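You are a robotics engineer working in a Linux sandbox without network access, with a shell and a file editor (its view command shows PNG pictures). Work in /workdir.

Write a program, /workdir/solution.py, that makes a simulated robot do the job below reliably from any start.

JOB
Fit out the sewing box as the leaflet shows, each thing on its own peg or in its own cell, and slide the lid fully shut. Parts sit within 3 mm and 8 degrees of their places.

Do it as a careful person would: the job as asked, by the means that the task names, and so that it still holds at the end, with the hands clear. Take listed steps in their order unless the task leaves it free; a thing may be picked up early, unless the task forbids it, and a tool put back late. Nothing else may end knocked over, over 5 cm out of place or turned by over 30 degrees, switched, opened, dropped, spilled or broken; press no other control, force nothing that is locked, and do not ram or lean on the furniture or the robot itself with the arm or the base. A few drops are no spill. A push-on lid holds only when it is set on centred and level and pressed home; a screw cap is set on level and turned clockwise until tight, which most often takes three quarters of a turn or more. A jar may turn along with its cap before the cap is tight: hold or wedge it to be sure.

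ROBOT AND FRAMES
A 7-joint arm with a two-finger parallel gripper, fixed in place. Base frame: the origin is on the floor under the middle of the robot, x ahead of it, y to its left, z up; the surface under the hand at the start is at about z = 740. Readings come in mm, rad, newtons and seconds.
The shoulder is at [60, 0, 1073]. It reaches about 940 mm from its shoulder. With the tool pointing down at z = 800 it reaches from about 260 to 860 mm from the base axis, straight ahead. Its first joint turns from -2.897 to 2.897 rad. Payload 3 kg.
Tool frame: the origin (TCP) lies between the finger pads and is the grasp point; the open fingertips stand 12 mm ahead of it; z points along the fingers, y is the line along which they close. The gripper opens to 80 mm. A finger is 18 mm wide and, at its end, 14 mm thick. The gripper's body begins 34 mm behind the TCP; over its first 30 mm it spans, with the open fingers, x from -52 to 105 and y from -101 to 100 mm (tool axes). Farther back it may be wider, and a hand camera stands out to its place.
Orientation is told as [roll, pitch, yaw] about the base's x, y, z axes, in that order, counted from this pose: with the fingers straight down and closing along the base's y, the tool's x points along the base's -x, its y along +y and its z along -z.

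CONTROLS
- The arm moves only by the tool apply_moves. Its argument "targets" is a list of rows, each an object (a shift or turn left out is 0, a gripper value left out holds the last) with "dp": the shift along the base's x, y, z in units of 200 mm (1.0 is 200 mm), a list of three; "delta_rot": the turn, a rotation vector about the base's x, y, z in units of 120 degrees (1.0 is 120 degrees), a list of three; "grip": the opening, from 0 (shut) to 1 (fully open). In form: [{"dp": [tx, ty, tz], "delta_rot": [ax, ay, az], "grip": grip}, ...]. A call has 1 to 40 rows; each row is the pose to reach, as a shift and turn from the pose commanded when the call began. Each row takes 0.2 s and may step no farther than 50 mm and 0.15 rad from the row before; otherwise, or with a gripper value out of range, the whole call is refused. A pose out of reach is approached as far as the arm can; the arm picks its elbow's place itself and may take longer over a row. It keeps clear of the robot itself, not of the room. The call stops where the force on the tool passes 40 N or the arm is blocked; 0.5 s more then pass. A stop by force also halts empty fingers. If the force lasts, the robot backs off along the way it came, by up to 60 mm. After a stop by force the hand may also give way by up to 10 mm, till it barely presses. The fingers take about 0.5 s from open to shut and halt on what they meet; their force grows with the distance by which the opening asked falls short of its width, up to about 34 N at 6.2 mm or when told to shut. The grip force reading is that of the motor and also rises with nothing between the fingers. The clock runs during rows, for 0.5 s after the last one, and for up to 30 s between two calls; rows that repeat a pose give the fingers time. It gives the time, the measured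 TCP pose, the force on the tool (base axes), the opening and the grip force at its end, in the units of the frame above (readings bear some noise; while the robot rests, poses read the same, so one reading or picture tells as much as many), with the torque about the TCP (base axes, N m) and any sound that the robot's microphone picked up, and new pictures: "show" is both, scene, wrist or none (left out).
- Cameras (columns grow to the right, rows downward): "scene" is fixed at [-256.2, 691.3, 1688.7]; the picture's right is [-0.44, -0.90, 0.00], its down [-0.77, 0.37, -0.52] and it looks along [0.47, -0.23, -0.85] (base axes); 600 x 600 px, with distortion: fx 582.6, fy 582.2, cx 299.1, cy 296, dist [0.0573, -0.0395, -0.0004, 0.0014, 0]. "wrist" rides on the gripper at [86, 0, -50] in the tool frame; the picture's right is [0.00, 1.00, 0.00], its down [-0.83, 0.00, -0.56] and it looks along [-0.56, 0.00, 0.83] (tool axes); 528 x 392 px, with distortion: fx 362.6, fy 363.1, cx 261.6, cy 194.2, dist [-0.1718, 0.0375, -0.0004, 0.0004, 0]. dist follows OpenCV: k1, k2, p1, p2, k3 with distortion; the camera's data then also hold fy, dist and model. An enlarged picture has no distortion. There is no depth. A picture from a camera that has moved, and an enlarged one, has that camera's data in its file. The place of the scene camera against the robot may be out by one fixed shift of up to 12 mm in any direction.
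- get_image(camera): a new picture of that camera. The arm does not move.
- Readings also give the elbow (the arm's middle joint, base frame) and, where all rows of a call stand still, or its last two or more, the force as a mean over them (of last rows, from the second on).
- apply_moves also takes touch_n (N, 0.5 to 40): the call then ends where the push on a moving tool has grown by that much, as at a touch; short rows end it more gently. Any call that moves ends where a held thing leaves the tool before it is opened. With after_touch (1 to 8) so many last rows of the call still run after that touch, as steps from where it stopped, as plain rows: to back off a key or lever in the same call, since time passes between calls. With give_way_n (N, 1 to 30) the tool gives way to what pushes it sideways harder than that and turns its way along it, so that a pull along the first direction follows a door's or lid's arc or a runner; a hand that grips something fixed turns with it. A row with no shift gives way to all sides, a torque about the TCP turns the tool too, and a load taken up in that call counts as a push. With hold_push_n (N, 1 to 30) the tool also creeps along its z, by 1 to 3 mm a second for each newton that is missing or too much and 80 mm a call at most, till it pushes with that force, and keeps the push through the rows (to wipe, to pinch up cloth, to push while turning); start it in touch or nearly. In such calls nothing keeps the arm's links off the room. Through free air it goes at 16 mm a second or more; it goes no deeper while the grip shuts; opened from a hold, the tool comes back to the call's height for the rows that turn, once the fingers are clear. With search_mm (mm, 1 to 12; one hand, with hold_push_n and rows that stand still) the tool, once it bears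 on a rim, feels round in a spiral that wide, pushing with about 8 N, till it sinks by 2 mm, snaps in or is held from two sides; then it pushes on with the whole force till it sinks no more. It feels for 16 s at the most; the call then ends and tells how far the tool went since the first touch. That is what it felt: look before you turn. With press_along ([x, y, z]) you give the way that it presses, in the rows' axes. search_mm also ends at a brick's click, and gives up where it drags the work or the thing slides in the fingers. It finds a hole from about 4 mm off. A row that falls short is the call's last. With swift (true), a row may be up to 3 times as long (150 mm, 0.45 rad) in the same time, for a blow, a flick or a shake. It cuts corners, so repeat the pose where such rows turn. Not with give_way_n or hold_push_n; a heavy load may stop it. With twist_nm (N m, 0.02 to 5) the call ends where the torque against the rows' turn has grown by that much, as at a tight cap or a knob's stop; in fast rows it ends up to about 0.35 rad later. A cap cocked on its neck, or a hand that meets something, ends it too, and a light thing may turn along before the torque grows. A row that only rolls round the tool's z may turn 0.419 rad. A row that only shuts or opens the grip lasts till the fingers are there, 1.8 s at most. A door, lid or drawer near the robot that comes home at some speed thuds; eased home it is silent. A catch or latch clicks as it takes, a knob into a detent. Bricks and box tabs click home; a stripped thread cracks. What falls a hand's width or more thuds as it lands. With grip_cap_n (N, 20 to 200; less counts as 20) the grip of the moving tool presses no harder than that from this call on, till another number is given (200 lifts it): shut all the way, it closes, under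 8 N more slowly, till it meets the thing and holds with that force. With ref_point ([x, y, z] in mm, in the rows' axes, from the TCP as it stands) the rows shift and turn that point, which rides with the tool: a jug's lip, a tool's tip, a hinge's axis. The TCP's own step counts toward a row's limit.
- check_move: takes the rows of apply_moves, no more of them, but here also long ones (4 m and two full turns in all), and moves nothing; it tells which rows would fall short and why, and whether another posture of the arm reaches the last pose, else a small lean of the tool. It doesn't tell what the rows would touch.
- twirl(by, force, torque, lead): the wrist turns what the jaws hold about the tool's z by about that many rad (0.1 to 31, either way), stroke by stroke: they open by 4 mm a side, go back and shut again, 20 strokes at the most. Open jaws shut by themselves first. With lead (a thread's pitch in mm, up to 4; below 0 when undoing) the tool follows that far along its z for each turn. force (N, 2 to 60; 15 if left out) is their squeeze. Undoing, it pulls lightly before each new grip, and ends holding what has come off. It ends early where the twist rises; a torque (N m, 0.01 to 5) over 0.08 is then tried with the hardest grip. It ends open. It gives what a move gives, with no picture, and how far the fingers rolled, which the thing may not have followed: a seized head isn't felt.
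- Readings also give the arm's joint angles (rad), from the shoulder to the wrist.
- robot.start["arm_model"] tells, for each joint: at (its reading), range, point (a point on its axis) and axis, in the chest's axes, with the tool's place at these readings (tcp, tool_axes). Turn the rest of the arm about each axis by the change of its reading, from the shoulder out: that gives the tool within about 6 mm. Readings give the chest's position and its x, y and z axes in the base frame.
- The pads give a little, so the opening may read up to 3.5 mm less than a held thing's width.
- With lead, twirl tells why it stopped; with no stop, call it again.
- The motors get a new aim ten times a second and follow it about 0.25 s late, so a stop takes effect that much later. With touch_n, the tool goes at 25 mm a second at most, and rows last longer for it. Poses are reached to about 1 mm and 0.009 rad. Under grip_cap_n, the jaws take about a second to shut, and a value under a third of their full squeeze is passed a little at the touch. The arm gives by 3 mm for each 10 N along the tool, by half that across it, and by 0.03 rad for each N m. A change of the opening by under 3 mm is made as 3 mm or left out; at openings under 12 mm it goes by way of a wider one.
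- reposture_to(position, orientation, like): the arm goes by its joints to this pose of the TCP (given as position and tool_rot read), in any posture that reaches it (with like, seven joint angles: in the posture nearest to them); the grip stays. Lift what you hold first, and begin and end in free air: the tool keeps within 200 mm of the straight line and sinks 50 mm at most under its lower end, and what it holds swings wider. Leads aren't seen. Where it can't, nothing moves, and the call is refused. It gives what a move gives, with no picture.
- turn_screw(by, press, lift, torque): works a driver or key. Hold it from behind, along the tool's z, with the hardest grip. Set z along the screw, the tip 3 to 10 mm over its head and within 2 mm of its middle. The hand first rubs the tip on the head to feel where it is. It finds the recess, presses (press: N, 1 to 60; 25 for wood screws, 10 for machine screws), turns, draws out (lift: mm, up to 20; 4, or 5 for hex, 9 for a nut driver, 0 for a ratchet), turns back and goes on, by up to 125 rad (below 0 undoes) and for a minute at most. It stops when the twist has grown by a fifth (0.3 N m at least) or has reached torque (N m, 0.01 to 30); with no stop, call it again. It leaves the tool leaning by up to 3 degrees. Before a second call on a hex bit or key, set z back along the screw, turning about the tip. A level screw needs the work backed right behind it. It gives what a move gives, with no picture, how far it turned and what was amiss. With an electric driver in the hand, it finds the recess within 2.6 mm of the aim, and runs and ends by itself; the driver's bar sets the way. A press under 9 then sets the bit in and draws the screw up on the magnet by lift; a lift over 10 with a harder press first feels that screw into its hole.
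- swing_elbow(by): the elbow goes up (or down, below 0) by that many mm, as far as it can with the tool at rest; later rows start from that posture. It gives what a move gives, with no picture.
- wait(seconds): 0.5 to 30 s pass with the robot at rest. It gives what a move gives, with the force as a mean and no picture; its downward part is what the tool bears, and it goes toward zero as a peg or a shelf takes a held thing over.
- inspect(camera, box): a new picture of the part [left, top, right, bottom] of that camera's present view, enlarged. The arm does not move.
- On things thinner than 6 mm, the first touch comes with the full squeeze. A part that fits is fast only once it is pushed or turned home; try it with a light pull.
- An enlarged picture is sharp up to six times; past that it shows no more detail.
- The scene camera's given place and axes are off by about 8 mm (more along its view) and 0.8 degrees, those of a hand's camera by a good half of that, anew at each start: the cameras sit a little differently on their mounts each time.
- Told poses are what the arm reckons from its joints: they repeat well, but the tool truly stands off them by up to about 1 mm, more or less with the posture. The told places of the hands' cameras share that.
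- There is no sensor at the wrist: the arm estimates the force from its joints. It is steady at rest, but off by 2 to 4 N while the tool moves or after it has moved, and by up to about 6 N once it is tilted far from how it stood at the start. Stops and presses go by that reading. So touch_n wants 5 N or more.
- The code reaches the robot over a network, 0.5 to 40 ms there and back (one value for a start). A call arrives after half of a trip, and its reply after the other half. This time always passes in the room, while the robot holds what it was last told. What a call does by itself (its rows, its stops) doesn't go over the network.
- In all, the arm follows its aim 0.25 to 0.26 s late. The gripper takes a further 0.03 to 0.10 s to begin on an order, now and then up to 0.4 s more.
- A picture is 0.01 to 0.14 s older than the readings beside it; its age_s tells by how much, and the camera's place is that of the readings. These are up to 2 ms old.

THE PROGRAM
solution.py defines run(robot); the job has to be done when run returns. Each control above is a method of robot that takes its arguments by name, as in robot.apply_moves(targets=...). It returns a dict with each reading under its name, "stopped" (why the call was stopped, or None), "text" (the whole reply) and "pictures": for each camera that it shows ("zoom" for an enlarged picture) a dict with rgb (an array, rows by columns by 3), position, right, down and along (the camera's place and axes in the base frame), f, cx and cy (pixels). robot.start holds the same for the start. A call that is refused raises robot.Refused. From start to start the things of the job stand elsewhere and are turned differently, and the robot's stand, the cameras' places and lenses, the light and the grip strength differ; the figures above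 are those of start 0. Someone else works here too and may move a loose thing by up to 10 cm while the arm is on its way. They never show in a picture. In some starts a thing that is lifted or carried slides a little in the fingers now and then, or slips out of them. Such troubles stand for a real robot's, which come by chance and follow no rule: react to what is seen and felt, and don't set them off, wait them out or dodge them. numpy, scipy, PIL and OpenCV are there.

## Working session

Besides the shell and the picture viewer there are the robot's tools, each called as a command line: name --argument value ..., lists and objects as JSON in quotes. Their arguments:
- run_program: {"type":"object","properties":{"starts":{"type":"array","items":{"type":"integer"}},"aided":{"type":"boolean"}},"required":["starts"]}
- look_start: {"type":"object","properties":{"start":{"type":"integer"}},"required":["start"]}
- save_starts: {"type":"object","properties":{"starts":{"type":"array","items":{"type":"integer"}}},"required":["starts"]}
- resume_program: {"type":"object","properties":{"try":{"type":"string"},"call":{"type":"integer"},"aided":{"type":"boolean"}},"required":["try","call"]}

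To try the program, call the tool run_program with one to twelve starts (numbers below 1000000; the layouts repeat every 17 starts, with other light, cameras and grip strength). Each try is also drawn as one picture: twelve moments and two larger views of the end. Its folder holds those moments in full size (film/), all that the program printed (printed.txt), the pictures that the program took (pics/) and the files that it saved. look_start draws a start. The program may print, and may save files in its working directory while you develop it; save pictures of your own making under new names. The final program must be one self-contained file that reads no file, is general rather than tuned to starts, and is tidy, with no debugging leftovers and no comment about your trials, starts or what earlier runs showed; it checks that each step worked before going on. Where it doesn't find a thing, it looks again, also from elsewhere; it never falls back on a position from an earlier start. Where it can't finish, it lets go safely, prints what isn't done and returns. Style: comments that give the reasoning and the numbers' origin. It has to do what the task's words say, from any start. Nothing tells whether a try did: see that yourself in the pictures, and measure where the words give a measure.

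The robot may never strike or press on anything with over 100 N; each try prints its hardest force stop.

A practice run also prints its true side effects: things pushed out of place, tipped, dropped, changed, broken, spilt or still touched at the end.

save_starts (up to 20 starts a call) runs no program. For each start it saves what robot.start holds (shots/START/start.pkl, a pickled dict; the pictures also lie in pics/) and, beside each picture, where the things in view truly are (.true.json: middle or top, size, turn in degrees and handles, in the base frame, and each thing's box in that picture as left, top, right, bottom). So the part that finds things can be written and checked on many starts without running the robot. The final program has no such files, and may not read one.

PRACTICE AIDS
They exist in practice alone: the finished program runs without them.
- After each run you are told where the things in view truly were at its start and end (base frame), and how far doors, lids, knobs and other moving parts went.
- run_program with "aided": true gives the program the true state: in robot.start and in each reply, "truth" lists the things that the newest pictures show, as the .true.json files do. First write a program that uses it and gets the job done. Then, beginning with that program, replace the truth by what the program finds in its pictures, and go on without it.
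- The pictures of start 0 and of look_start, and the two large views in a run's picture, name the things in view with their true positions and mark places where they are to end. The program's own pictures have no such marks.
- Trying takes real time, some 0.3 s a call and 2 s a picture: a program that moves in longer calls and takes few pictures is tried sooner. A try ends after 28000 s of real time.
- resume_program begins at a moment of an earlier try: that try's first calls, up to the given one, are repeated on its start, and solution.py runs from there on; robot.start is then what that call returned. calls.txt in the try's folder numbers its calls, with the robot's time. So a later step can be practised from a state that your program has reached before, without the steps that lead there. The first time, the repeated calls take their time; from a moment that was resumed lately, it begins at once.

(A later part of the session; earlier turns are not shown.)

View /workdir/v/a.png

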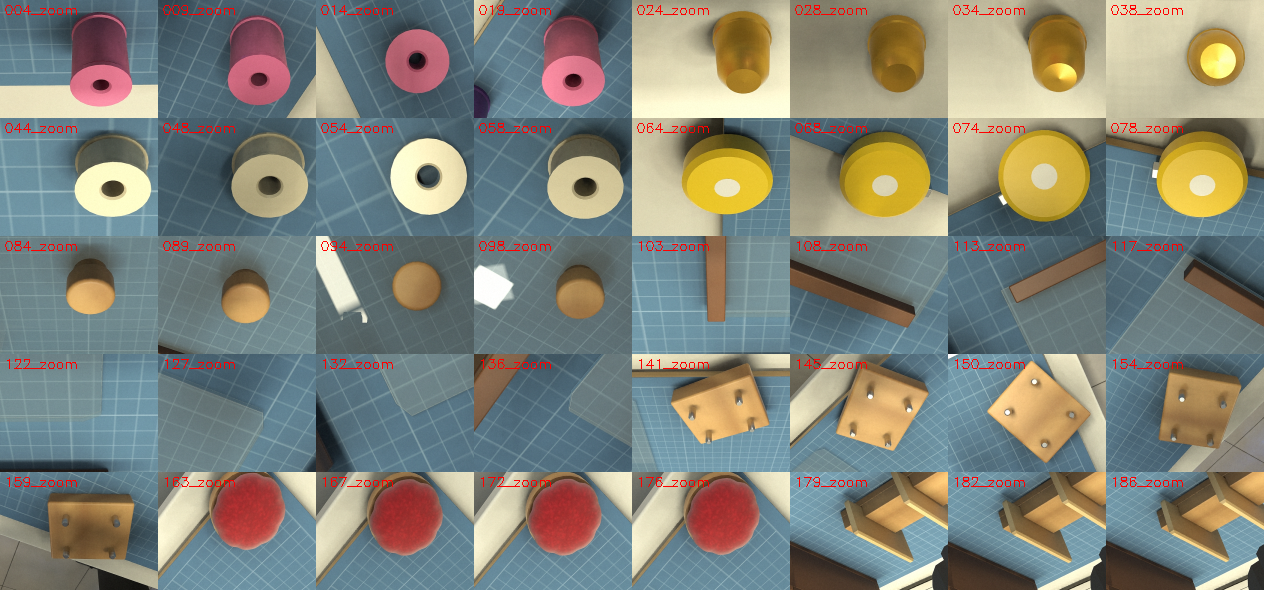

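```bash
cd /workdir && ls && wc -l src/*.py && cat build.py && cat src/a_head.py src/b_shapes.py
```

```text
build.py
dev
exp
meas
mont.py
pics
runs
shots
solution.py
src
start0
v
   87 src/a_head.py
  279 src/b_shapes.py
  318 src/c_vision.py
  340 src/d_things.py
  202 src/e_arm.py
  255 src/f_bench.py
  242 src/g_job.py
 1723 total
import sys,glob
s=''.join(open(f).read() for f in sorted(glob.glob('/workdir/src/*.py')))
if len(sys.argv)>1:
    s+='\n_ONLY = %s\n'%(sys.argv[2] if len(sys.argv)>2 else None)+open('/workdir/dev/trace.py').read()
    for f in sys.argv[3:]: s+=open(f).read()
compile(s,'solution.py','exec'); open('/workdir/solution.py','w').write(s); print(len(s.split('\n')),'lines')
"""Fit out the sewing box as its leaflet shows and slide the lid shut.

Every thing is known by its shape.  The wrist camera is first calibrated on
the box; then each part is found by colour and outline, taken, measured again
in the fingers, and set in.  A part that lies on its side or too far out is
first stood up on a free spot of the board.  After each step a new picture has
to show the part in its place, or the step is done again.

Lengths are in mm and poses are 4 x 4 matrices.  Sizes are those of the kit's
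parts, measured in enlarged pictures.
"""
import itertools
from functools import cached_property, lru_cache

import cv2
import numpy as np
from numpy.linalg import inv, norm
from scipy.spatial.transform import Rotation

X, Y, Z = np.eye(3)
DOWN = np.diag([-1.0, 1, -1, 1])        # the tool's axes when its orientation reads zero
TIP = 12.0                              # the fingertips stand so far ahead of the TCP
RANDOM = np.random.default_rng(0)


# ---------------------------------------------------------------- geometry

def shift(x=0.0, y=0.0, z=0.0):
    pose = np.eye(4)
    pose[:3, 3] = x, y, z
    return pose


def turn(axis, degrees):
    pose = np.eye(4)
    pose[:3, :3] = Rotation.from_rotvec(np.radians(degrees) * axis).as_matrix()
    return pose


def frame(x_axis, y_axis, z_axis, origin):
    """A pose from its axes, which are squared up as they may be rounded."""
    pose = shift(*origin)
    pose[:3, :3] = Rotation.from_matrix(np.c_[x_axis, y_axis, z_axis]).as_matrix()
    return pose


def carry(pose, points):
    return np.asarray(points, float) @ pose[:3, :3].T + pose[:3, 3]


def nudge(pose, step, about):
    """The pose shifted by step[:3] and turned by step[3:] (rad) about a point."""
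    move = np.eye(4)
    move[:3, :3] = Rotation.from_rotvec(step[3:]).as_matrix()
    move[:3, 3] = about + step[:3] - move[:3, :3] @ about
    return move @ pose


def unit(v):
    v = np.asarray(v, float)
    return v / (norm(v, axis=-1, keepdims=True) + 1e-12)


def rotvec(start, end):
    return Rotation.from_matrix(end[:3, :3] @ start[:3, :3].T).as_rotvec()


def angle(a, b):
    return np.degrees(np.arccos(np.clip(unit(a) @ unit(b), -1, 1)))


def heading(v):
    return np.degrees(np.arctan2(v[1], v[0]))


def wrap(degrees):
    return (degrees + 180) % 360 - 180


def ramp(values, zero, one):
    return np.clip((values - zero) / (one - zero), 0, 1)


def grid(*axes):
    return np.stack(np.meshgrid(*axes, indexing="ij"), -1).reshape(-1, len(axes))


# ------------------------------------------------------------------ shapes

class Shape:
    """A thing as bricks and turned bodies, with z = 0 at its foot and z up.

    Edges are kept as samples: point, direction, the normals of the two faces
    that meet there, and whether the edge shows when both faces do.
    """

    def __init__(self, step):
        self.step = step
        self.edges = np.zeros((0, 13))
        self.flanks = np.zeros((0, 5))      # x, y, radius, z, slope on turned bodies
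        self.solids = np.zeros((0, 7))      # low corner, high corner, 1 if round

    def line(self, a, b, face, other, sharp=True):
        a, b = np.array(a, float), np.array(b, float)
        count = max(1, round(norm(b - a) / self.step))
        points = a + np.outer((np.arange(count) + 0.5) / count, b - a)
        rest = np.tile(np.r_[unit(b - a), face, other, sharp], (count, 1))
        self.edges = np.vstack([self.edges, np.c_[points, rest]])
        return self

    def ring(self, radius, z, at=(0, 0), face=(0, 1), other=(0, 1), sharp=True):
        """A circle; its faces' normals are given as (outward, upward)."""
        count = max(10, round(2 * np.pi * radius / self.step))
        t = np.arange(count) * 2 * np.pi / count
        out = np.c_[np.cos(t), np.sin(t), 0 * t]
        samples = np.c_[radius * out + [*at, z], np.cross(Z, out), face[0] * out + face[1] * Z,
                        other[0] * out + other[1] * Z, np.full(count, sharp)]
        self.edges = np.vstack([self.edges, samples])
        return self

    def solid(self, xs, ys, zs, is_round=False):
        spans = np.sort([xs, ys, zs])
        self.solids = np.vstack([self.solids, np.r_[spans[:, 0], spans[:, 1], is_round]])
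        return self

    def brick(self, xs, ys, zs):
        spans, axes = np.sort([xs, ys, zs]).astype(float), np.eye(3)
        for i, p, q in itertools.product(range(3), (0, 1), (0, 1)):
            j, k = (i + 1) % 3, (i + 2) % 3
            base = spans[j, p] * axes[j] + spans[k, q] * axes[k]
            self.line(base + spans[i, 0] * axes[i], base + spans[i, 1] * axes[i],
                      (2 * p - 1) * axes[j], (2 * q - 1) * axes[k])
        return self.solid(xs, ys, zs)

    def rib(self, place, foot, top):
        """One side of a groove for a divider; place(across, out, z) tells where it stands."""
        origin = np.array(place(0, 0, 0))
        across, out = place(1, 0, 0) - origin, place(0, 1, 0) - origin
        section = [(2.85, foot), (6.75, foot), (6.75, top), (4.3, top), (2.85, top - 4)]
        faces = [-Z, across, Z, unit(1.45 * Z - 4 * across), -across]
        for i, (a, z) in enumerate(section):
            b, next_z = section[(i + 1) % 5]
            self.line(place(a, 5, z), place(b, 5, next_z), out, faces[i])
            self.line(place(a, 0, z), place(a, 5, z), faces[i - 1], faces[i], i < 4)
        for a, z in ((2.85, top - 4), (4.3, top)):
            self.solid(*np.c_[place(a, 0, foot), place(6.75, 5, z)])
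        return self

    def lathe(self, profile, at=(0, 0), smooth=()):
        """A turned body from (radius, z) points, foot first; smooth ones are no creases."""
        faces = [(0, -1)]
        for (r0, z0), (r1, z1) in itertools.pairwise(profile):
            faces.append(unit([z1 - z0, r0 - r1]))
            if z1 > z0:
                count = max(1, round((z1 - z0) / self.step))
                self.flanks = np.vstack([self.flanks] + [
                    [*at, r0 + t * (r1 - r0), z0 + t * (z1 - z0), (r1 - r0) / (z1 - z0)]
                    for t in (np.arange(count) + 0.5) / count])
                r = min(r0, r1)
                self.solid((at[0] - r, at[0] + r), (at[1] - r, at[1] + r), (z0, z1), True)
        faces.append((0, 1))
        for i, (radius, z) in enumerate(profile):
            self.ring(radius, z, at, faces[i], faces[i + 1], i not in smooth)
        return self

    @cached_property
    def middle(self):
        return (self.solids[:, :3].min(0) + self.solids[:, 3:6].max(0)) / 2

    @cached_property
    def radius(self):
        return norm(self.solids[:, 3:6].max(0) - self.middle)

    @cached_property
    def core(self):
        """Points well inside, which show the thing's colour from every side."""
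        sizes = self.solids[:, 3:6] - self.solids[:, :3]
        picks = RANDOM.choice(len(sizes), 400, p=sizes.prod(1) / sizes.prod(1).sum())
        room = np.maximum(sizes[picks] / 2 - 1.5, 0)
        room[:, :2] *= np.where(self.solids[picks, 6:] > 0, 0.7, 1)
        return self.solids[picks, :3] + sizes[picks] / 2 + room * RANDOM.uniform(-1, 1, (400, 3))

    @cached_property
    def skin(self):
        """About 60 points spread over its surface, for testing the room round it."""
        points = np.vstack([self.edges[:, :3]] + [grid(*np.c_[s[:3], s[3:6]]) for s in self.solids if not s[6]])
        picks = [points[0]]
        while len(picks) < 60:
            picks.append(points[norm(points[:, None] - picks, axis=2).min(1).argmax()])
        return np.array(picks)

    def distance(self, points, most):
        """How far each point is from the shape (below 0 inside it), up to most."""
        gaps = np.full(len(points), float(most))
        low, high = self.solids[:, :3] - most, self.solids[:, 3:6] + most
        near = np.nonzero(((points > low.min(0)) & (points < high.max(0))).all(1))[0]
        if not len(near):
            return gaps
        x, y, z = points[near].T
        close = ((low < points[near].max(0)) & (high > points[near].min(0))).all(1)
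        for x0, y0, z0, x1, y1, z1, is_round in self.solids[close]:
            a, b, c = np.maximum(x0 - x, x - x1), np.maximum(y0 - y, y - y1), np.maximum(z0 - z, z - z1)
            if is_round:
                a, b = np.hypot(x - (x0 + x1) / 2, y - (y0 + y1) / 2) - (x1 - x0) / 2, -np.inf
            outside = np.sqrt(sum(np.maximum(d, 0) ** 2 for d in (a, b, c)))
            gaps[near] = np.minimum(gaps[near], outside + np.minimum(np.maximum(np.maximum(a, b), c), 0))
        return gaps

    @lru_cache(maxsize=3000)
    def sketch(self, direction):
        """A few samples of the outline from a rounded direction, for a quick search."""
        points, ways, _ = self.outline(self.middle + 300 * unit(direction))
        few = RANDOM.permutation(len(points))[:int(60 + self.radius)]
        return np.array([points[few], points[few] + 0.1 * ways[few]])

    def spans(self, points, ways, skin):
        """Where each line enters and leaves each solid, shrunk by skin."""
        low, high = self.solids[:, :3] + skin, self.solids[:, 3:6] - skin
        ways = np.where(abs(ways) < 1e-6, 1e-6, ways)
        enter, leave = -np.inf, np.inf
        for i in range(3):
            a = (low[:, i] - points[:, i, None]) / ways[:, i, None]
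            b = (high[:, i] - points[:, i, None]) / ways[:, i, None]
            enter, leave = np.maximum(enter, np.minimum(a, b)), np.minimum(leave, np.maximum(a, b))
        turned = self.solids[:, 6] > 0
        if turned.any():
            off = points[:, None, :2] - (low + high)[turned, :2] / 2
            a = (ways[:, :2] ** 2).sum(1)[:, None]
            b = (off * ways[:, None, :2]).sum(2)
            c = (off ** 2).sum(2) - ((high - low)[turned, 0] / 2) ** 2
            root = np.sqrt(np.maximum(b * b - a * c, 0))
            enter[:, turned] = np.maximum(enter[:, turned], (-b - root) / a)
            leave[:, turned] = np.minimum(leave[:, turned], (-b + root) / a)
        return enter, leave

    def hides(self, points, eye, skin=0.15):
        enter, leave = self.spans(points, unit(eye - points), skin)
        reach = norm(eye - points, axis=1)[:, None]
        return ((leave > enter + 1e-6) & (leave > 0.6) & (enter < reach)).any(1)

    def outline(self, eye):
        """The edges seen from eye: points, directions, and outward normals,
        which are zero except on the outer contour."""
        e = self.edges
        sight = eye - e[:, :3]
        front, other = (e[:, 6:9] * sight).sum(1) > 0, (e[:, 9:12] * sight).sum(1) > 0
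        rows = np.c_[e[:, :6], (e[:, 6:9] + e[:, 9:12]) * (front != other)[:, None]]
        rows = [rows[(front != other) | (front & (e[:, 12] > 0))]]
        # A turned body's contour runs where its surface is edge-on to the eye.
        x, y, r, z, slope = self.flanks.T
        cosine = (r + slope * (eye[2] - z)) / (np.hypot(eye[0] - x, eye[1] - y) + 1e-9)
        for side in (-1, 1):
            t = np.arctan2(eye[1] - y, eye[0] - x) + side * np.arccos(np.clip(cosine, -1, 1))
            c, s = np.cos(t), np.sin(t)
            along = unit(np.c_[slope * c, slope * s, np.ones_like(t)])
            rows.append(np.c_[x + r * c, y + r * s, z, along, c, s, -slope][abs(cosine) < 1])
        rows = np.vstack(rows)
        enter, leave = self.spans(rows[:, :3], unit(eye - rows[:, :3]), 0.15)
        crossed = leave > enter + 1e-6
        rows[crossed.any(1), 6:] = 0
        rows = rows[~(crossed & (leave > 0.6)).any(1)]
        return rows[:, :3], rows[:, 3:6], rows[:, 6:]


# The box's own frame: x toward the open end, y toward the pegs at the back.
FLOOR, SILL, RIM, GROOVE = 6.0, 49.5, 59.0, (49.5, 53.5)
PEG_XS, PEG_Y, POST_X, POST_SEAT, PEG_TOP = (-84, -42, 0, 42), 43.0, 84.0, 22.0, 33.7
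LONG_Y, SHORT_X, CELL_Y, DIVIDER_HEIGHT = 15.0, 37.0, -27.5, 34.0
PINS, BLOCK_TOP, PIN_TOP = [(x, y) for y in (19, -19) for x in (-15.5, 15.5)], 17.0, 29.0
KNOB_X, LID_HALF = 48.0, 115.5
TABLE, BOARD_HALF, BOARD_HEIGHT = 740.0, (360.0, 185.0), 9.0
SLOT_XS, SLOT_FLOOR = (-50, 0, 50), 6.0


def box_shape():
    box = Shape(3.0)
    for s in (-1, 1):
        box.line((-118, s * 75.5, RIM), (118, s * 75.5, RIM), Z, s * Y)
        box.line((-110, s * 67.5, RIM), (118, s * 67.5, RIM), Z, -s * Y)
        box.line((-110, s * 67.5, FLOOR), (110, s * 67.5, FLOOR), Z, -s * Y)
        box.line((s * 110, -67.5, FLOOR), (s * 110, 67.5, FLOOR), Z, -s * X)
        box.line((-118, s * 75.5, 0), (118, s * 75.5, 0), -Z, s * Y)
        box.line((s * 118, -75.5, 0), (s * 118, 75.5, 0), -Z, s * X)
        box.line((118, s * 67.5, RIM), (118, s * 75.5, RIM), Z, X)
        box.line((-114 + s * 4, -67.5, RIM), (-114 + s * 4, 67.5, RIM), Z, s * X)
        box.line((114 + s * 4, -67.5, SILL), (114 + s * 4, 67.5, SILL), Z, s * X)
        box.solid((-118, 118), (s * 67.5, s * 75.5), (0, RIM))
        box.solid((s * 110, s * 118), (-75.5, 75.5), (0, SILL if s > 0 else RIM))
        for t in (-1, 1):
            box.line((t * 118, s * 75.5, 0), (t * 118, s * 75.5, SILL), t * X, s * Y, False)
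            box.rib(lambda across, out, z, s=s, t=t: (s * (110 - out), LONG_Y + t * across, z), FLOOR, 39.5)
            box.rib(lambda across, out, z, s=s, t=t: (s * SHORT_X + t * across, out - 67.5, z), FLOOR, 39.5)
    for x in PEG_XS:
        box.lathe([(3, FLOOR), (3, PEG_TOP - 3), (1.8, PEG_TOP)], (x, PEG_Y), smooth=(1,))
    box.lathe([(11, FLOOR), (11, POST_SEAT), (5.5, POST_SEAT), (5.5, 32), (3.5, 36)],
              (POST_X, PEG_Y), smooth=(3,))
    return box.solid((-118, 118), (-75.5, 75.5), (0, FLOOR))


def spool_shape(flange, thread, height, lip, bore):
    spool = Shape(1.5).lathe([(flange, 0), (flange, lip), (thread, lip), (thread, height - lip),
                              (flange, height - lip), (flange, height)], smooth=(1, 2, 3, 4))
    return spool.ring(bore, height).ring(bore, 0, face=(0, -1), other=(0, -1))


def divider_shape(half, ribs):
    """A 5 mm plate bevelled all round; rib pairs on its -y face open in a funnel at the top."""
    divider, top = Shape(2.5), DIVIDER_HEIGHT
    for s, t in itertools.product((-1, 1), repeat=2):
        z, bevel, corner = top / 2 * (1 + t), unit([0, s * 2.3, t * 0.9]), unit([t, s, 0])
        divider.line((-half, s * 1.6, z), (half, s * 1.6, z), t * Z, bevel)
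        divider.line((-half, s * 2.5, z - t * 2.3), (half, s * 2.5, z - t * 2.3), bevel, s * Y)
        divider.line((t * half, s * 1.6, 1), (t * half, s * 1.6, top - 1), t * X, corner, False)
        divider.line((t * (half - 0.9), s * 2.5, 1), (t * (half - 0.9), s * 2.5, top - 1), corner, s * Y, False)
        divider.line((s * half, -1.6, z), (s * half, 1.6, z), t * Z, s * X)
    divider.solid((0.9 - half, half - 0.9), (-2.5, 2.5), (2.3, top - 2.3))
    divider.solid((-half, half), (-1.6, 1.6), (0, top))
    divider.step = 1.5
    for x, side in itertools.product(ribs, (-1, 1)):
        divider.rib(lambda across, out, z, x=x, side=side: (x + side * across, -2.5 - out, z), 0, top - 0.5)
    return divider


def block_shape():
    block = Shape(2.0).brick((-28, 28), (-33, 33), (0, BLOCK_TOP))
    for pin in PINS:
        block.lathe([(2.6, BLOCK_TOP), (2.6, PIN_TOP - 2), (1.7, PIN_TOP)], pin, smooth=(1,))
    return block


def rack_shape():
    rack = Shape(3.0)
    ends = [-70] + [x + side * 3.4 for x in SLOT_XS for side in (-1, 1)] + [70]
    for xs in zip(ends[::2], ends[1::2]):
        rack.brick(xs, (-22, 22), (0, 18.3))
    return rack.solid((-70, 70), (-22, 22), (0, SLOT_FLOOR))


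def lid_shape():
    """The clear plate hardly shows: strip and knob tell its pose."""
    lid = Shape(2.0).brick((107.7, LID_HALF), (-66.3, 66.3), (3, 10))
    lid.solid((-LID_HALF, LID_HALF), (-70.7, 70.7), (0, 3))
    return lid.lathe([(8.7, 3), (8.7, 11.4), (11.9, 11.4), (11.9, 22.1), (11, 23.4)],
                     (KNOB_X, 0), smooth=(1, 4))


def board_shape():
    x, y = BOARD_HALF
    return Shape(1).solid((-x, x), (-y, y), (0, BOARD_HEIGHT))


def thimble_shape():
    thimble = Shape(1.2).lathe([(8.85, 0), (8.85, 3.2), (8.35, 3.2), (7.6, 16), (7, 19), (5, 20.8)],
                               smooth=(1, 2, 3, 4))
    return thimble.ring(7.3, 0, face=(0, -1), other=(0, -1))


def tape_shape():
    return Shape(2.0).lathe([(22, 0), (25, 3), (25, 15), (22, 18)]).ring(7, 18)


def cushion_shape():
    return Shape(2.0).lathe([(24.8, 0), (24.8, 13.7), (22, 13.7), (24.6, 19), (24.2, 24), (22, 29),
                             (16.5, 33), (8, 35.7)], smooth=(2, 3, 4, 5, 6, 7))
```

```bash
cd /workdir && cat src/c_vision.py
```

```text
# ---------------------------------------------------------------- pictures

# The wrist camera in the tool frame, as the robot's description gives it.
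MOUNT = frame(Y, (-0.827, 0, -0.5622), (-0.5622, 0, 0.827), (86, 0, -50))

# Hue from, hue to (degrees) and least saturation, once the board is given its
# usual blue.  Taken from pictures of the kit, with room for shade and glare.
COLOURS = {
    "board": (192, 236, 0.17), "pink": (300, 346, 0.28), "orange": (5, 31, 0.60),
    "green": (100, 175, 0.30), "purple": (243, 290, 0.32), "brass": (20, 100, 0.35),
    "yellow": (39, 62, 0.45), "red": (345, 372, 0.45), "wood": (20, 46, 0.17),
    "brown": (-25, 38, 0.20), "deep blue": (195, 230, 0.30),
}
BOARD_BLUE = np.array([0.725, 0.99, 1.32])
PLAN_HALF, PLAN_STEP = 1200, 2


def finger_shape(opening):
    """Pads, shanks and mounts of both fingers in the tool frame, a little oversize."""
    fingers = Shape(1)
    for s in (-1, 1):
        for low, high, top, bottom in ((-0.5, 16, -8, 13.5), (4, 22, -16, -8), (9, 28, -40, -16)):
            fingers.solid((-11, 11), (s * (opening / 2 + low), s * (opening / 2 + high)), (top, bottom))
    return fingers


@lru_cache(maxsize=2)
def lens_maps(fx, fy, cx, cy, dist, width, height):
    """Maps that take the distortion out, on a canvas 40 px wider all round."""
    told = np.array([[fx, 0, cx], [0, fy, cy], [0, 0, 1]])
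    plain = np.array([[fx, 0, cx + 40], [0, fx, cy + 40], [0, 0, 1]])
    return cv2.initUndistortRectifyMap(told, np.array(dist), None, plain,
                                       (width + 80, height + 80), cv2.CV_32FC1)


def told_pose(picture):
    return frame(picture["right"], picture["down"], picture["along"], picture["position"])


def sample(image, pixels):
    """The image's values at the nearest pixels."""
    u = np.clip(np.rint(pixels[..., 0]).astype(int), 0, image.shape[1] - 1)
    v = np.clip(np.rint(pixels[..., 1]).astype(int), 0, image.shape[0] - 1)
    return image[v, u]


def warmth(rgb):
    return (rgb[..., 0] + rgb[..., 1] - 2 * rgb[..., 2]) / (rgb[..., 0] + rgb[..., 1] + rgb[..., 2] + 10)


class Camera:
    """What has been learned about a camera: its mount's error and its colour cast."""

    def __init__(self):
        self.error = np.eye(4)
        self.gains = np.ones(3)
        self.table_warmth = 0.0

    def balance(self, pictures):
        pixels = np.vstack([p["rgb"][::4, ::4].reshape(-1, 3) for p in pictures]).astype(float)
        blue = pixels[(pixels[:, 2] > 1.25 * pixels[:, 0] + 5) & (pixels[:, 1] > pixels[:, 0])]
        if len(blue) > 200:
            tint = np.median(blue / blue.mean(1, keepdims=True), axis=0)
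            self.gains = BOARD_BLUE / tint
        pixels *= self.gains
        pale = warmth(pixels[pixels.mean(1) > 80])
        if (abs(pale) < 0.06).sum() > 200:
            self.table_warmth = np.median(pale[abs(pale) < 0.06])


class View:
    """One picture, free of distortion, with the pose that it was taken from."""

    def __init__(self, picture, camera, opening=None):
        self.camera = camera
        self.told = told_pose(picture)
        self.tool = self.told @ inv(MOUNT)
        self.fingers = None if opening is None else finger_shape(opening)
        self.f, self.centre = picture["f"], np.array([picture["cx"], picture["cy"]])
        self.rgb = picture["rgb"]
        height, width = self.rgb.shape[:2]
        rows, columns = np.indices((height, width))
        if "dist" in picture:
            columns, rows = lens_maps(self.f, picture["fy"], *self.centre, tuple(picture["dist"]),
                                      width, height)
            self.rgb = cv2.remap(self.rgb, columns, rows, cv2.INTER_CUBIC, borderMode=cv2.BORDER_REPLICATE)
            self.centre = self.centre + 40
        self.valid = (columns > 2) & (columns < width - 3) & (rows > 2) & (rows < height - 3)
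        self.valid[[0, -1]] = self.valid[:, [0, -1]] = False
        self.masks = {}

    @property
    def pose(self):
        return self.told @ self.camera.error

    @property
    def eye(self):
        return self.pose[:3, 3]

    def project(self, points):
        pose = self.pose
        local = (points - pose[:3, 3]) @ pose[:3, :3]
        return self.f * local[..., :2] / np.maximum(local[..., 2:], 1) + self.centre

    def meet(self, pixels, z):
        """Where the lines of sight through these pixels reach height z."""
        rays = np.c_[(pixels - self.centre) / self.f, np.ones(len(pixels))] @ self.pose[:3, :3].T
        return self.eye + rays * (z - self.eye[2]) / np.minimum(rays[:, 2:], -1e-3)

    def scale(self, point):
        """Pixels per mm at a point."""
        return self.f / max((point - self.eye) @ self.pose[:3, 2], 20)

    def sees(self, points, cover=()):
        """Which points are in the picture and behind neither fingers nor cover."""
        seen = sample(self.valid, self.project(points))
        screens = [(thing.shape, thing.pose) for thing in cover]
        for shape, pose in screens + [(self.fingers, self.tool)] * bool(self.fingers):
            if not seen.any():
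                break
            back = inv(pose)
            local, eye = carry(back, points[seen]), carry(back, self.eye)
            if shape is self.fingers or (norm(np.cross(unit(local - eye), shape.middle - eye), axis=1)
                                         < shape.radius).any():
                seen[seen] = ~shape.hides(local, eye)
        return seen

    def from_above(self, image, z):
        """The image laid on the level z, as a plan of the robot's surroundings."""
        corners = np.float32([(0, 0), (400, 0), (400, 300), (0, 300)])
        onto = np.float32((self.meet(corners, z)[:, :2] + PLAN_HALF) / PLAN_STEP)
        size = (2 * PLAN_HALF // PLAN_STEP,) * 2
        return cv2.warpPerspective(image * self.valid, cv2.getPerspectiveTransform(corners, onto), size)

    @cached_property
    def tones(self):
        """The picture with the root taken, so that edges in shade count too."""
        return cv2.GaussianBlur(np.sqrt(self.rgb.astype(np.float32) + 4), (0, 0), 0.7)

    def mask(self, colour):
        """How much each pixel has this colour, from 0 to 255."""
        if colour not in self.masks:
            rgb = cv2.GaussianBlur(self.rgb, (0, 0), 0.8) * self.camera.gains.astype(np.float32)
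            hue, saturation, _ = cv2.split(cv2.cvtColor(rgb, cv2.COLOR_RGB2HSV))
            if colour == "cream":
                # A bobbin is about 0.07 warmer than the table, wood 0.3 or more.
                warmer = warmth(rgb) - self.camera.table_warmth
                share = ramp(warmer, 0.015, 0.04) * ramp(warmer, 0.27, 0.2)
            else:
                low, high, least = COLOURS[colour]
                off = abs(wrap(hue - (low + high) / 2)) - (high - low) / 2
                share = ramp(off, 3, -3) * ramp(saturation, least - 0.06, least + 0.06)
            if colour == "brass":
                share = np.maximum(share, self.rgb[..., 1] > 235)       # it mirrors the lamps
            self.masks[colour] = (255 * share).astype(np.uint8)
        return self.masks[colour]

    @cached_property
    def plain_board(self):
        """Pixels well inside the board, whose printed grid is no edge of a thing."""
        board = cv2.morphologyEx(self.mask("board"), cv2.MORPH_CLOSE, np.ones((3, 3)))
        return cv2.erode(board, np.ones((5, 5))) > 200

    @cached_property
    def grain(self):
        """Edge normals as complex numbers of twice their angle, for a quick search."""
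        gx, gy = (cv2.Sobel(self.tones, cv2.CV_32F, *order, scale=1 / 8) for order in ((1, 0), (0, 1)))
        xx, yy, xy = (gx * gx).sum(2), (gy * gy).sum(2), (gx * gy).sum(2)
        power = xx + yy
        weight = ~self.plain_board / (power + 0.5 * cv2.GaussianBlur(power, (0, 0), 1.5) + 0.08)
        both = cv2.GaussianBlur(np.dstack([xx - yy, 2 * xy]) * weight[..., None], (0, 0), 1.0)
        return both.view(np.complex64)[..., 0]

    def edges_across(self, pixels, normals, reach, most):
        """The strongest edges within reach along each normal: offsets (px) and weights."""
        offsets = np.arange(-np.ceil(reach) - 1, np.ceil(reach) + 1.1, 0.5)
        spots = pixels[:, None] + normals[:, None] * offsets[:, None]
        aside = 1.3 * (normals @ [[0, 1], [-1, 0]])[:, None]
        left, middle, right = (cv2.remap(self.tones, (spots + s * aside).astype(np.float32), None,
                                         cv2.INTER_LINEAR, borderMode=cv2.BORDER_REPLICATE)
                               for s in (-1, 0, 1))
        mean = (left + middle + right) / 3
        slope = norm(mean[:, 2:] - mean[:, :-2], axis=2)
        askew = norm(left - right, axis=2)[:, 2:-2] / 2.6
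        before, peak, after = slope[:, :-2], slope[:, 1:-1], slope[:, 2:]
        where = offsets[2:-2] + 0.25 * (before - after) / np.minimum(before - 2 * peak + after, -1e-6)
        weight = peak ** 2 / (peak ** 2 + 4 * askew ** 2 + 0.05) * (0.6 + 0.4 * np.tanh(peak))
        weight *= (peak >= before) & (peak > after) & ~sample(self.plain_board, spots[:, 2:-2])
        best = np.argsort(-weight, axis=1)[:, :most]
        weight = np.take_along_axis(weight, best, 1)
        return np.where(weight > 0, np.take_along_axis(where, best, 1), 0), weight


# ------------------------------------------------------------ fitting poses

class Match:
    """A shape's outline in one view, with the picture's edges found near it."""

    def __init__(self, view, shape, pose, cover, reach):
        points, ways, outward = shape.outline(carry(inv(pose), view.eye))
        points, ways = carry(pose, points), ways @ pose[:3, :3].T
        pixels = view.project(points)
        tangents = view.project(points + 0.1 * ways) - pixels
        centre = carry(pose, shape.middle)
        self.view, self.scale = view, view.scale(centre)
        keep = view.sees(points, cover) & (norm(tangents, axis=1) > 0.025 * self.scale)
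        self.count = keep.sum()
        if not self.count:
            return
        self.pixels, self.points = pixels[keep], points[keep]
        normals = unit(tangents[keep]) @ [[0, 1], [-1, 0]]
        side = (view.project(self.points + 0.1 * outward[keep] @ pose[:3, :3].T) - self.pixels) * normals
        self.normals = normals
        self.outward = normals * np.sign(side.sum(1).round(6))[:, None]
        span = max(2.0, reach * self.scale)
        self.offsets, self.weights = view.edges_across(self.pixels, normals, span, 3 + int(span / 3))
        # How each sample moves along its normal (px) as the pose is nudged.
        axes = view.pose[:3, :3]
        local = (self.points - view.eye) @ axes
        pull = np.c_[normals, -(normals * local[:, :2]).sum(1) / local[:, 2]] * view.f / local[:, 2:]
        self.by_camera = -np.c_[pull, np.cross(local, pull)]
        pull = pull @ axes.T
        self.by_pose = np.c_[pull, np.cross(self.points - centre, pull)]

    def nearest(self, moved, width):
        """Each sample's likeliest edge after moving so far: its offset and weight."""
        weights = self.weights * np.exp(-0.5 * ((self.offsets - moved[:, None]) / width) ** 2)
        best = np.arange(self.count), weights.argmax(1)
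        return self.offsets[best], weights[best]

    def width(self, mm):
        return np.hypot(0.6, mm * self.scale)


def match_all(views, shape, pose, cover, reach):
    matches = [Match(view, shape, pose, cover, reach) for view in views]
    return [match for match in matches if match.count]


def best_step(matches, spread, reach):
    """The nudge that lays the outline best on the edges, by shrinking random search.

    Plain descent would catch on the wrong one of two parallel edges.
    """
    mean, root = np.zeros(6), np.eye(6)
    picks = [RANDOM.permutation(m.count)[:500 // len(matches)] for m in matches]
    for mm in reach * np.array([0.25, 0.18, 0.12, 0.08, 0.05, 0.04]):
        trials = mean + RANDOM.normal(size=(700, 6)) @ root.T
        score = -0.5 * (trials ** 2).sum(1)
        for m, pick in zip(matches, picks):
            pitch = m.width(mm) / 2
            bins = np.arange(-reach * m.scale - 4, reach * m.scale + 4, pitch)
            near = np.exp(-0.125 * ((m.offsets[pick, None] - bins[:, None]) / pitch) ** 2)
            table = (m.weights[pick, None] * near).max(2)
            moved = trials @ (m.by_pose[pick] @ spread).T
            index = np.clip(np.rint((moved - bins[0]) / pitch).astype(int), 0, len(bins) - 1)
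            score += table[np.arange(len(pick)), index].sum(1)
        elite = trials[np.argsort(-score)[:30]]
        mean, root = elite[:10].mean(0), np.linalg.cholesky(1.5 * np.cov(elite.T) + 1e-4 * np.eye(6))
    return spread @ mean


def spread_of(shifts, degrees, along=np.eye(3), about=np.eye(3)):
    """How far a pose may be off, along three axes and about three, as a matrix."""
    spread = np.zeros((6, 6))
    spread[:3, :3], spread[3:, 3:] = along * shifts, about * np.radians(degrees)
    return spread


def refine(shape, pose, views, spread, cover=()):
    """The pose near the given one that fits the views' edges best."""
    reach = min(16.0, 2.2 * max(norm(spread[:3], 2), shape.radius * norm(spread[3:], 2)))
    total = np.zeros(6)
    while reach > 2.5:
        matches = match_all(views, shape, pose, cover, reach)
        if not matches:
            return pose
        step = best_step(matches, spread * (1 if not total.any() else 0.3), reach)
        pose, total = nudge(pose, step, carry(pose, shape.middle)), total + step
        reach *= 0.3
    for mm in (0.6, 0.3, 0.2):
        matches = match_all(views, shape, pose, cover, 3 * mm)
        # Neighbouring samples err together, so each counts as good to 1.5 px only.
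        prior = inv(spread @ spread.T) * 1.5 ** 2
        step = np.zeros(6)
        for _ in range(3):
            left, right = prior.copy(), -prior @ total
            for m in matches:
                offsets, weights = m.nearest(m.by_pose @ step, m.width(mm))
                left += m.by_pose.T * weights @ m.by_pose
                right += m.by_pose.T * weights @ offsets
            step = np.linalg.solve(left, right)
        pose, total = nudge(pose, step, carry(pose, shape.middle)), total + step
    return pose


def calibrate(camera, shape, pose, views, cover=()):
    """Learn the camera's error on its mount from a thing seen with the hand turned
    in several ways; gives the thing's pose.  Each view is first fitted alone,
    because the error (up to about 10 mm and 0.8 degrees) puts them at odds."""
    alone = [refine(shape, pose, [view], spread_of(6, 1), cover) for view in views]
    prior = np.diag(np.r_[[30] * 3, [0.003, 0.003, 0.2], [10] * 3, [0.02] * 3] ** -2.0)
    for mm in (0.6, 0.6, 0.4, 0.3, 0.2):
        left, right, centre = prior.copy(), np.zeros(12), carry(pose, shape.middle)
        for view, own in zip(views, alone):
            for m in match_all([view], shape, own, cover, 3 * mm):
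                offsets, weights = m.nearest(np.zeros(m.count), m.width(mm))
                offsets = offsets + m.by_pose @ np.r_[carry(own, shape.middle) - centre, rotvec(pose, own)]
                both = np.c_[m.by_pose, m.by_camera]
                left += both.T * weights @ both
                right += both.T * weights @ offsets
        step = np.linalg.solve(left, right)
        pose = nudge(pose, step[:6], centre)
        camera.error = camera.error @ nudge(np.eye(4), step[6:], np.zeros(3))
        alone = [refine(shape, pose, [view], spread_of(1, 0.2), cover) for view in views]
    return pose
```

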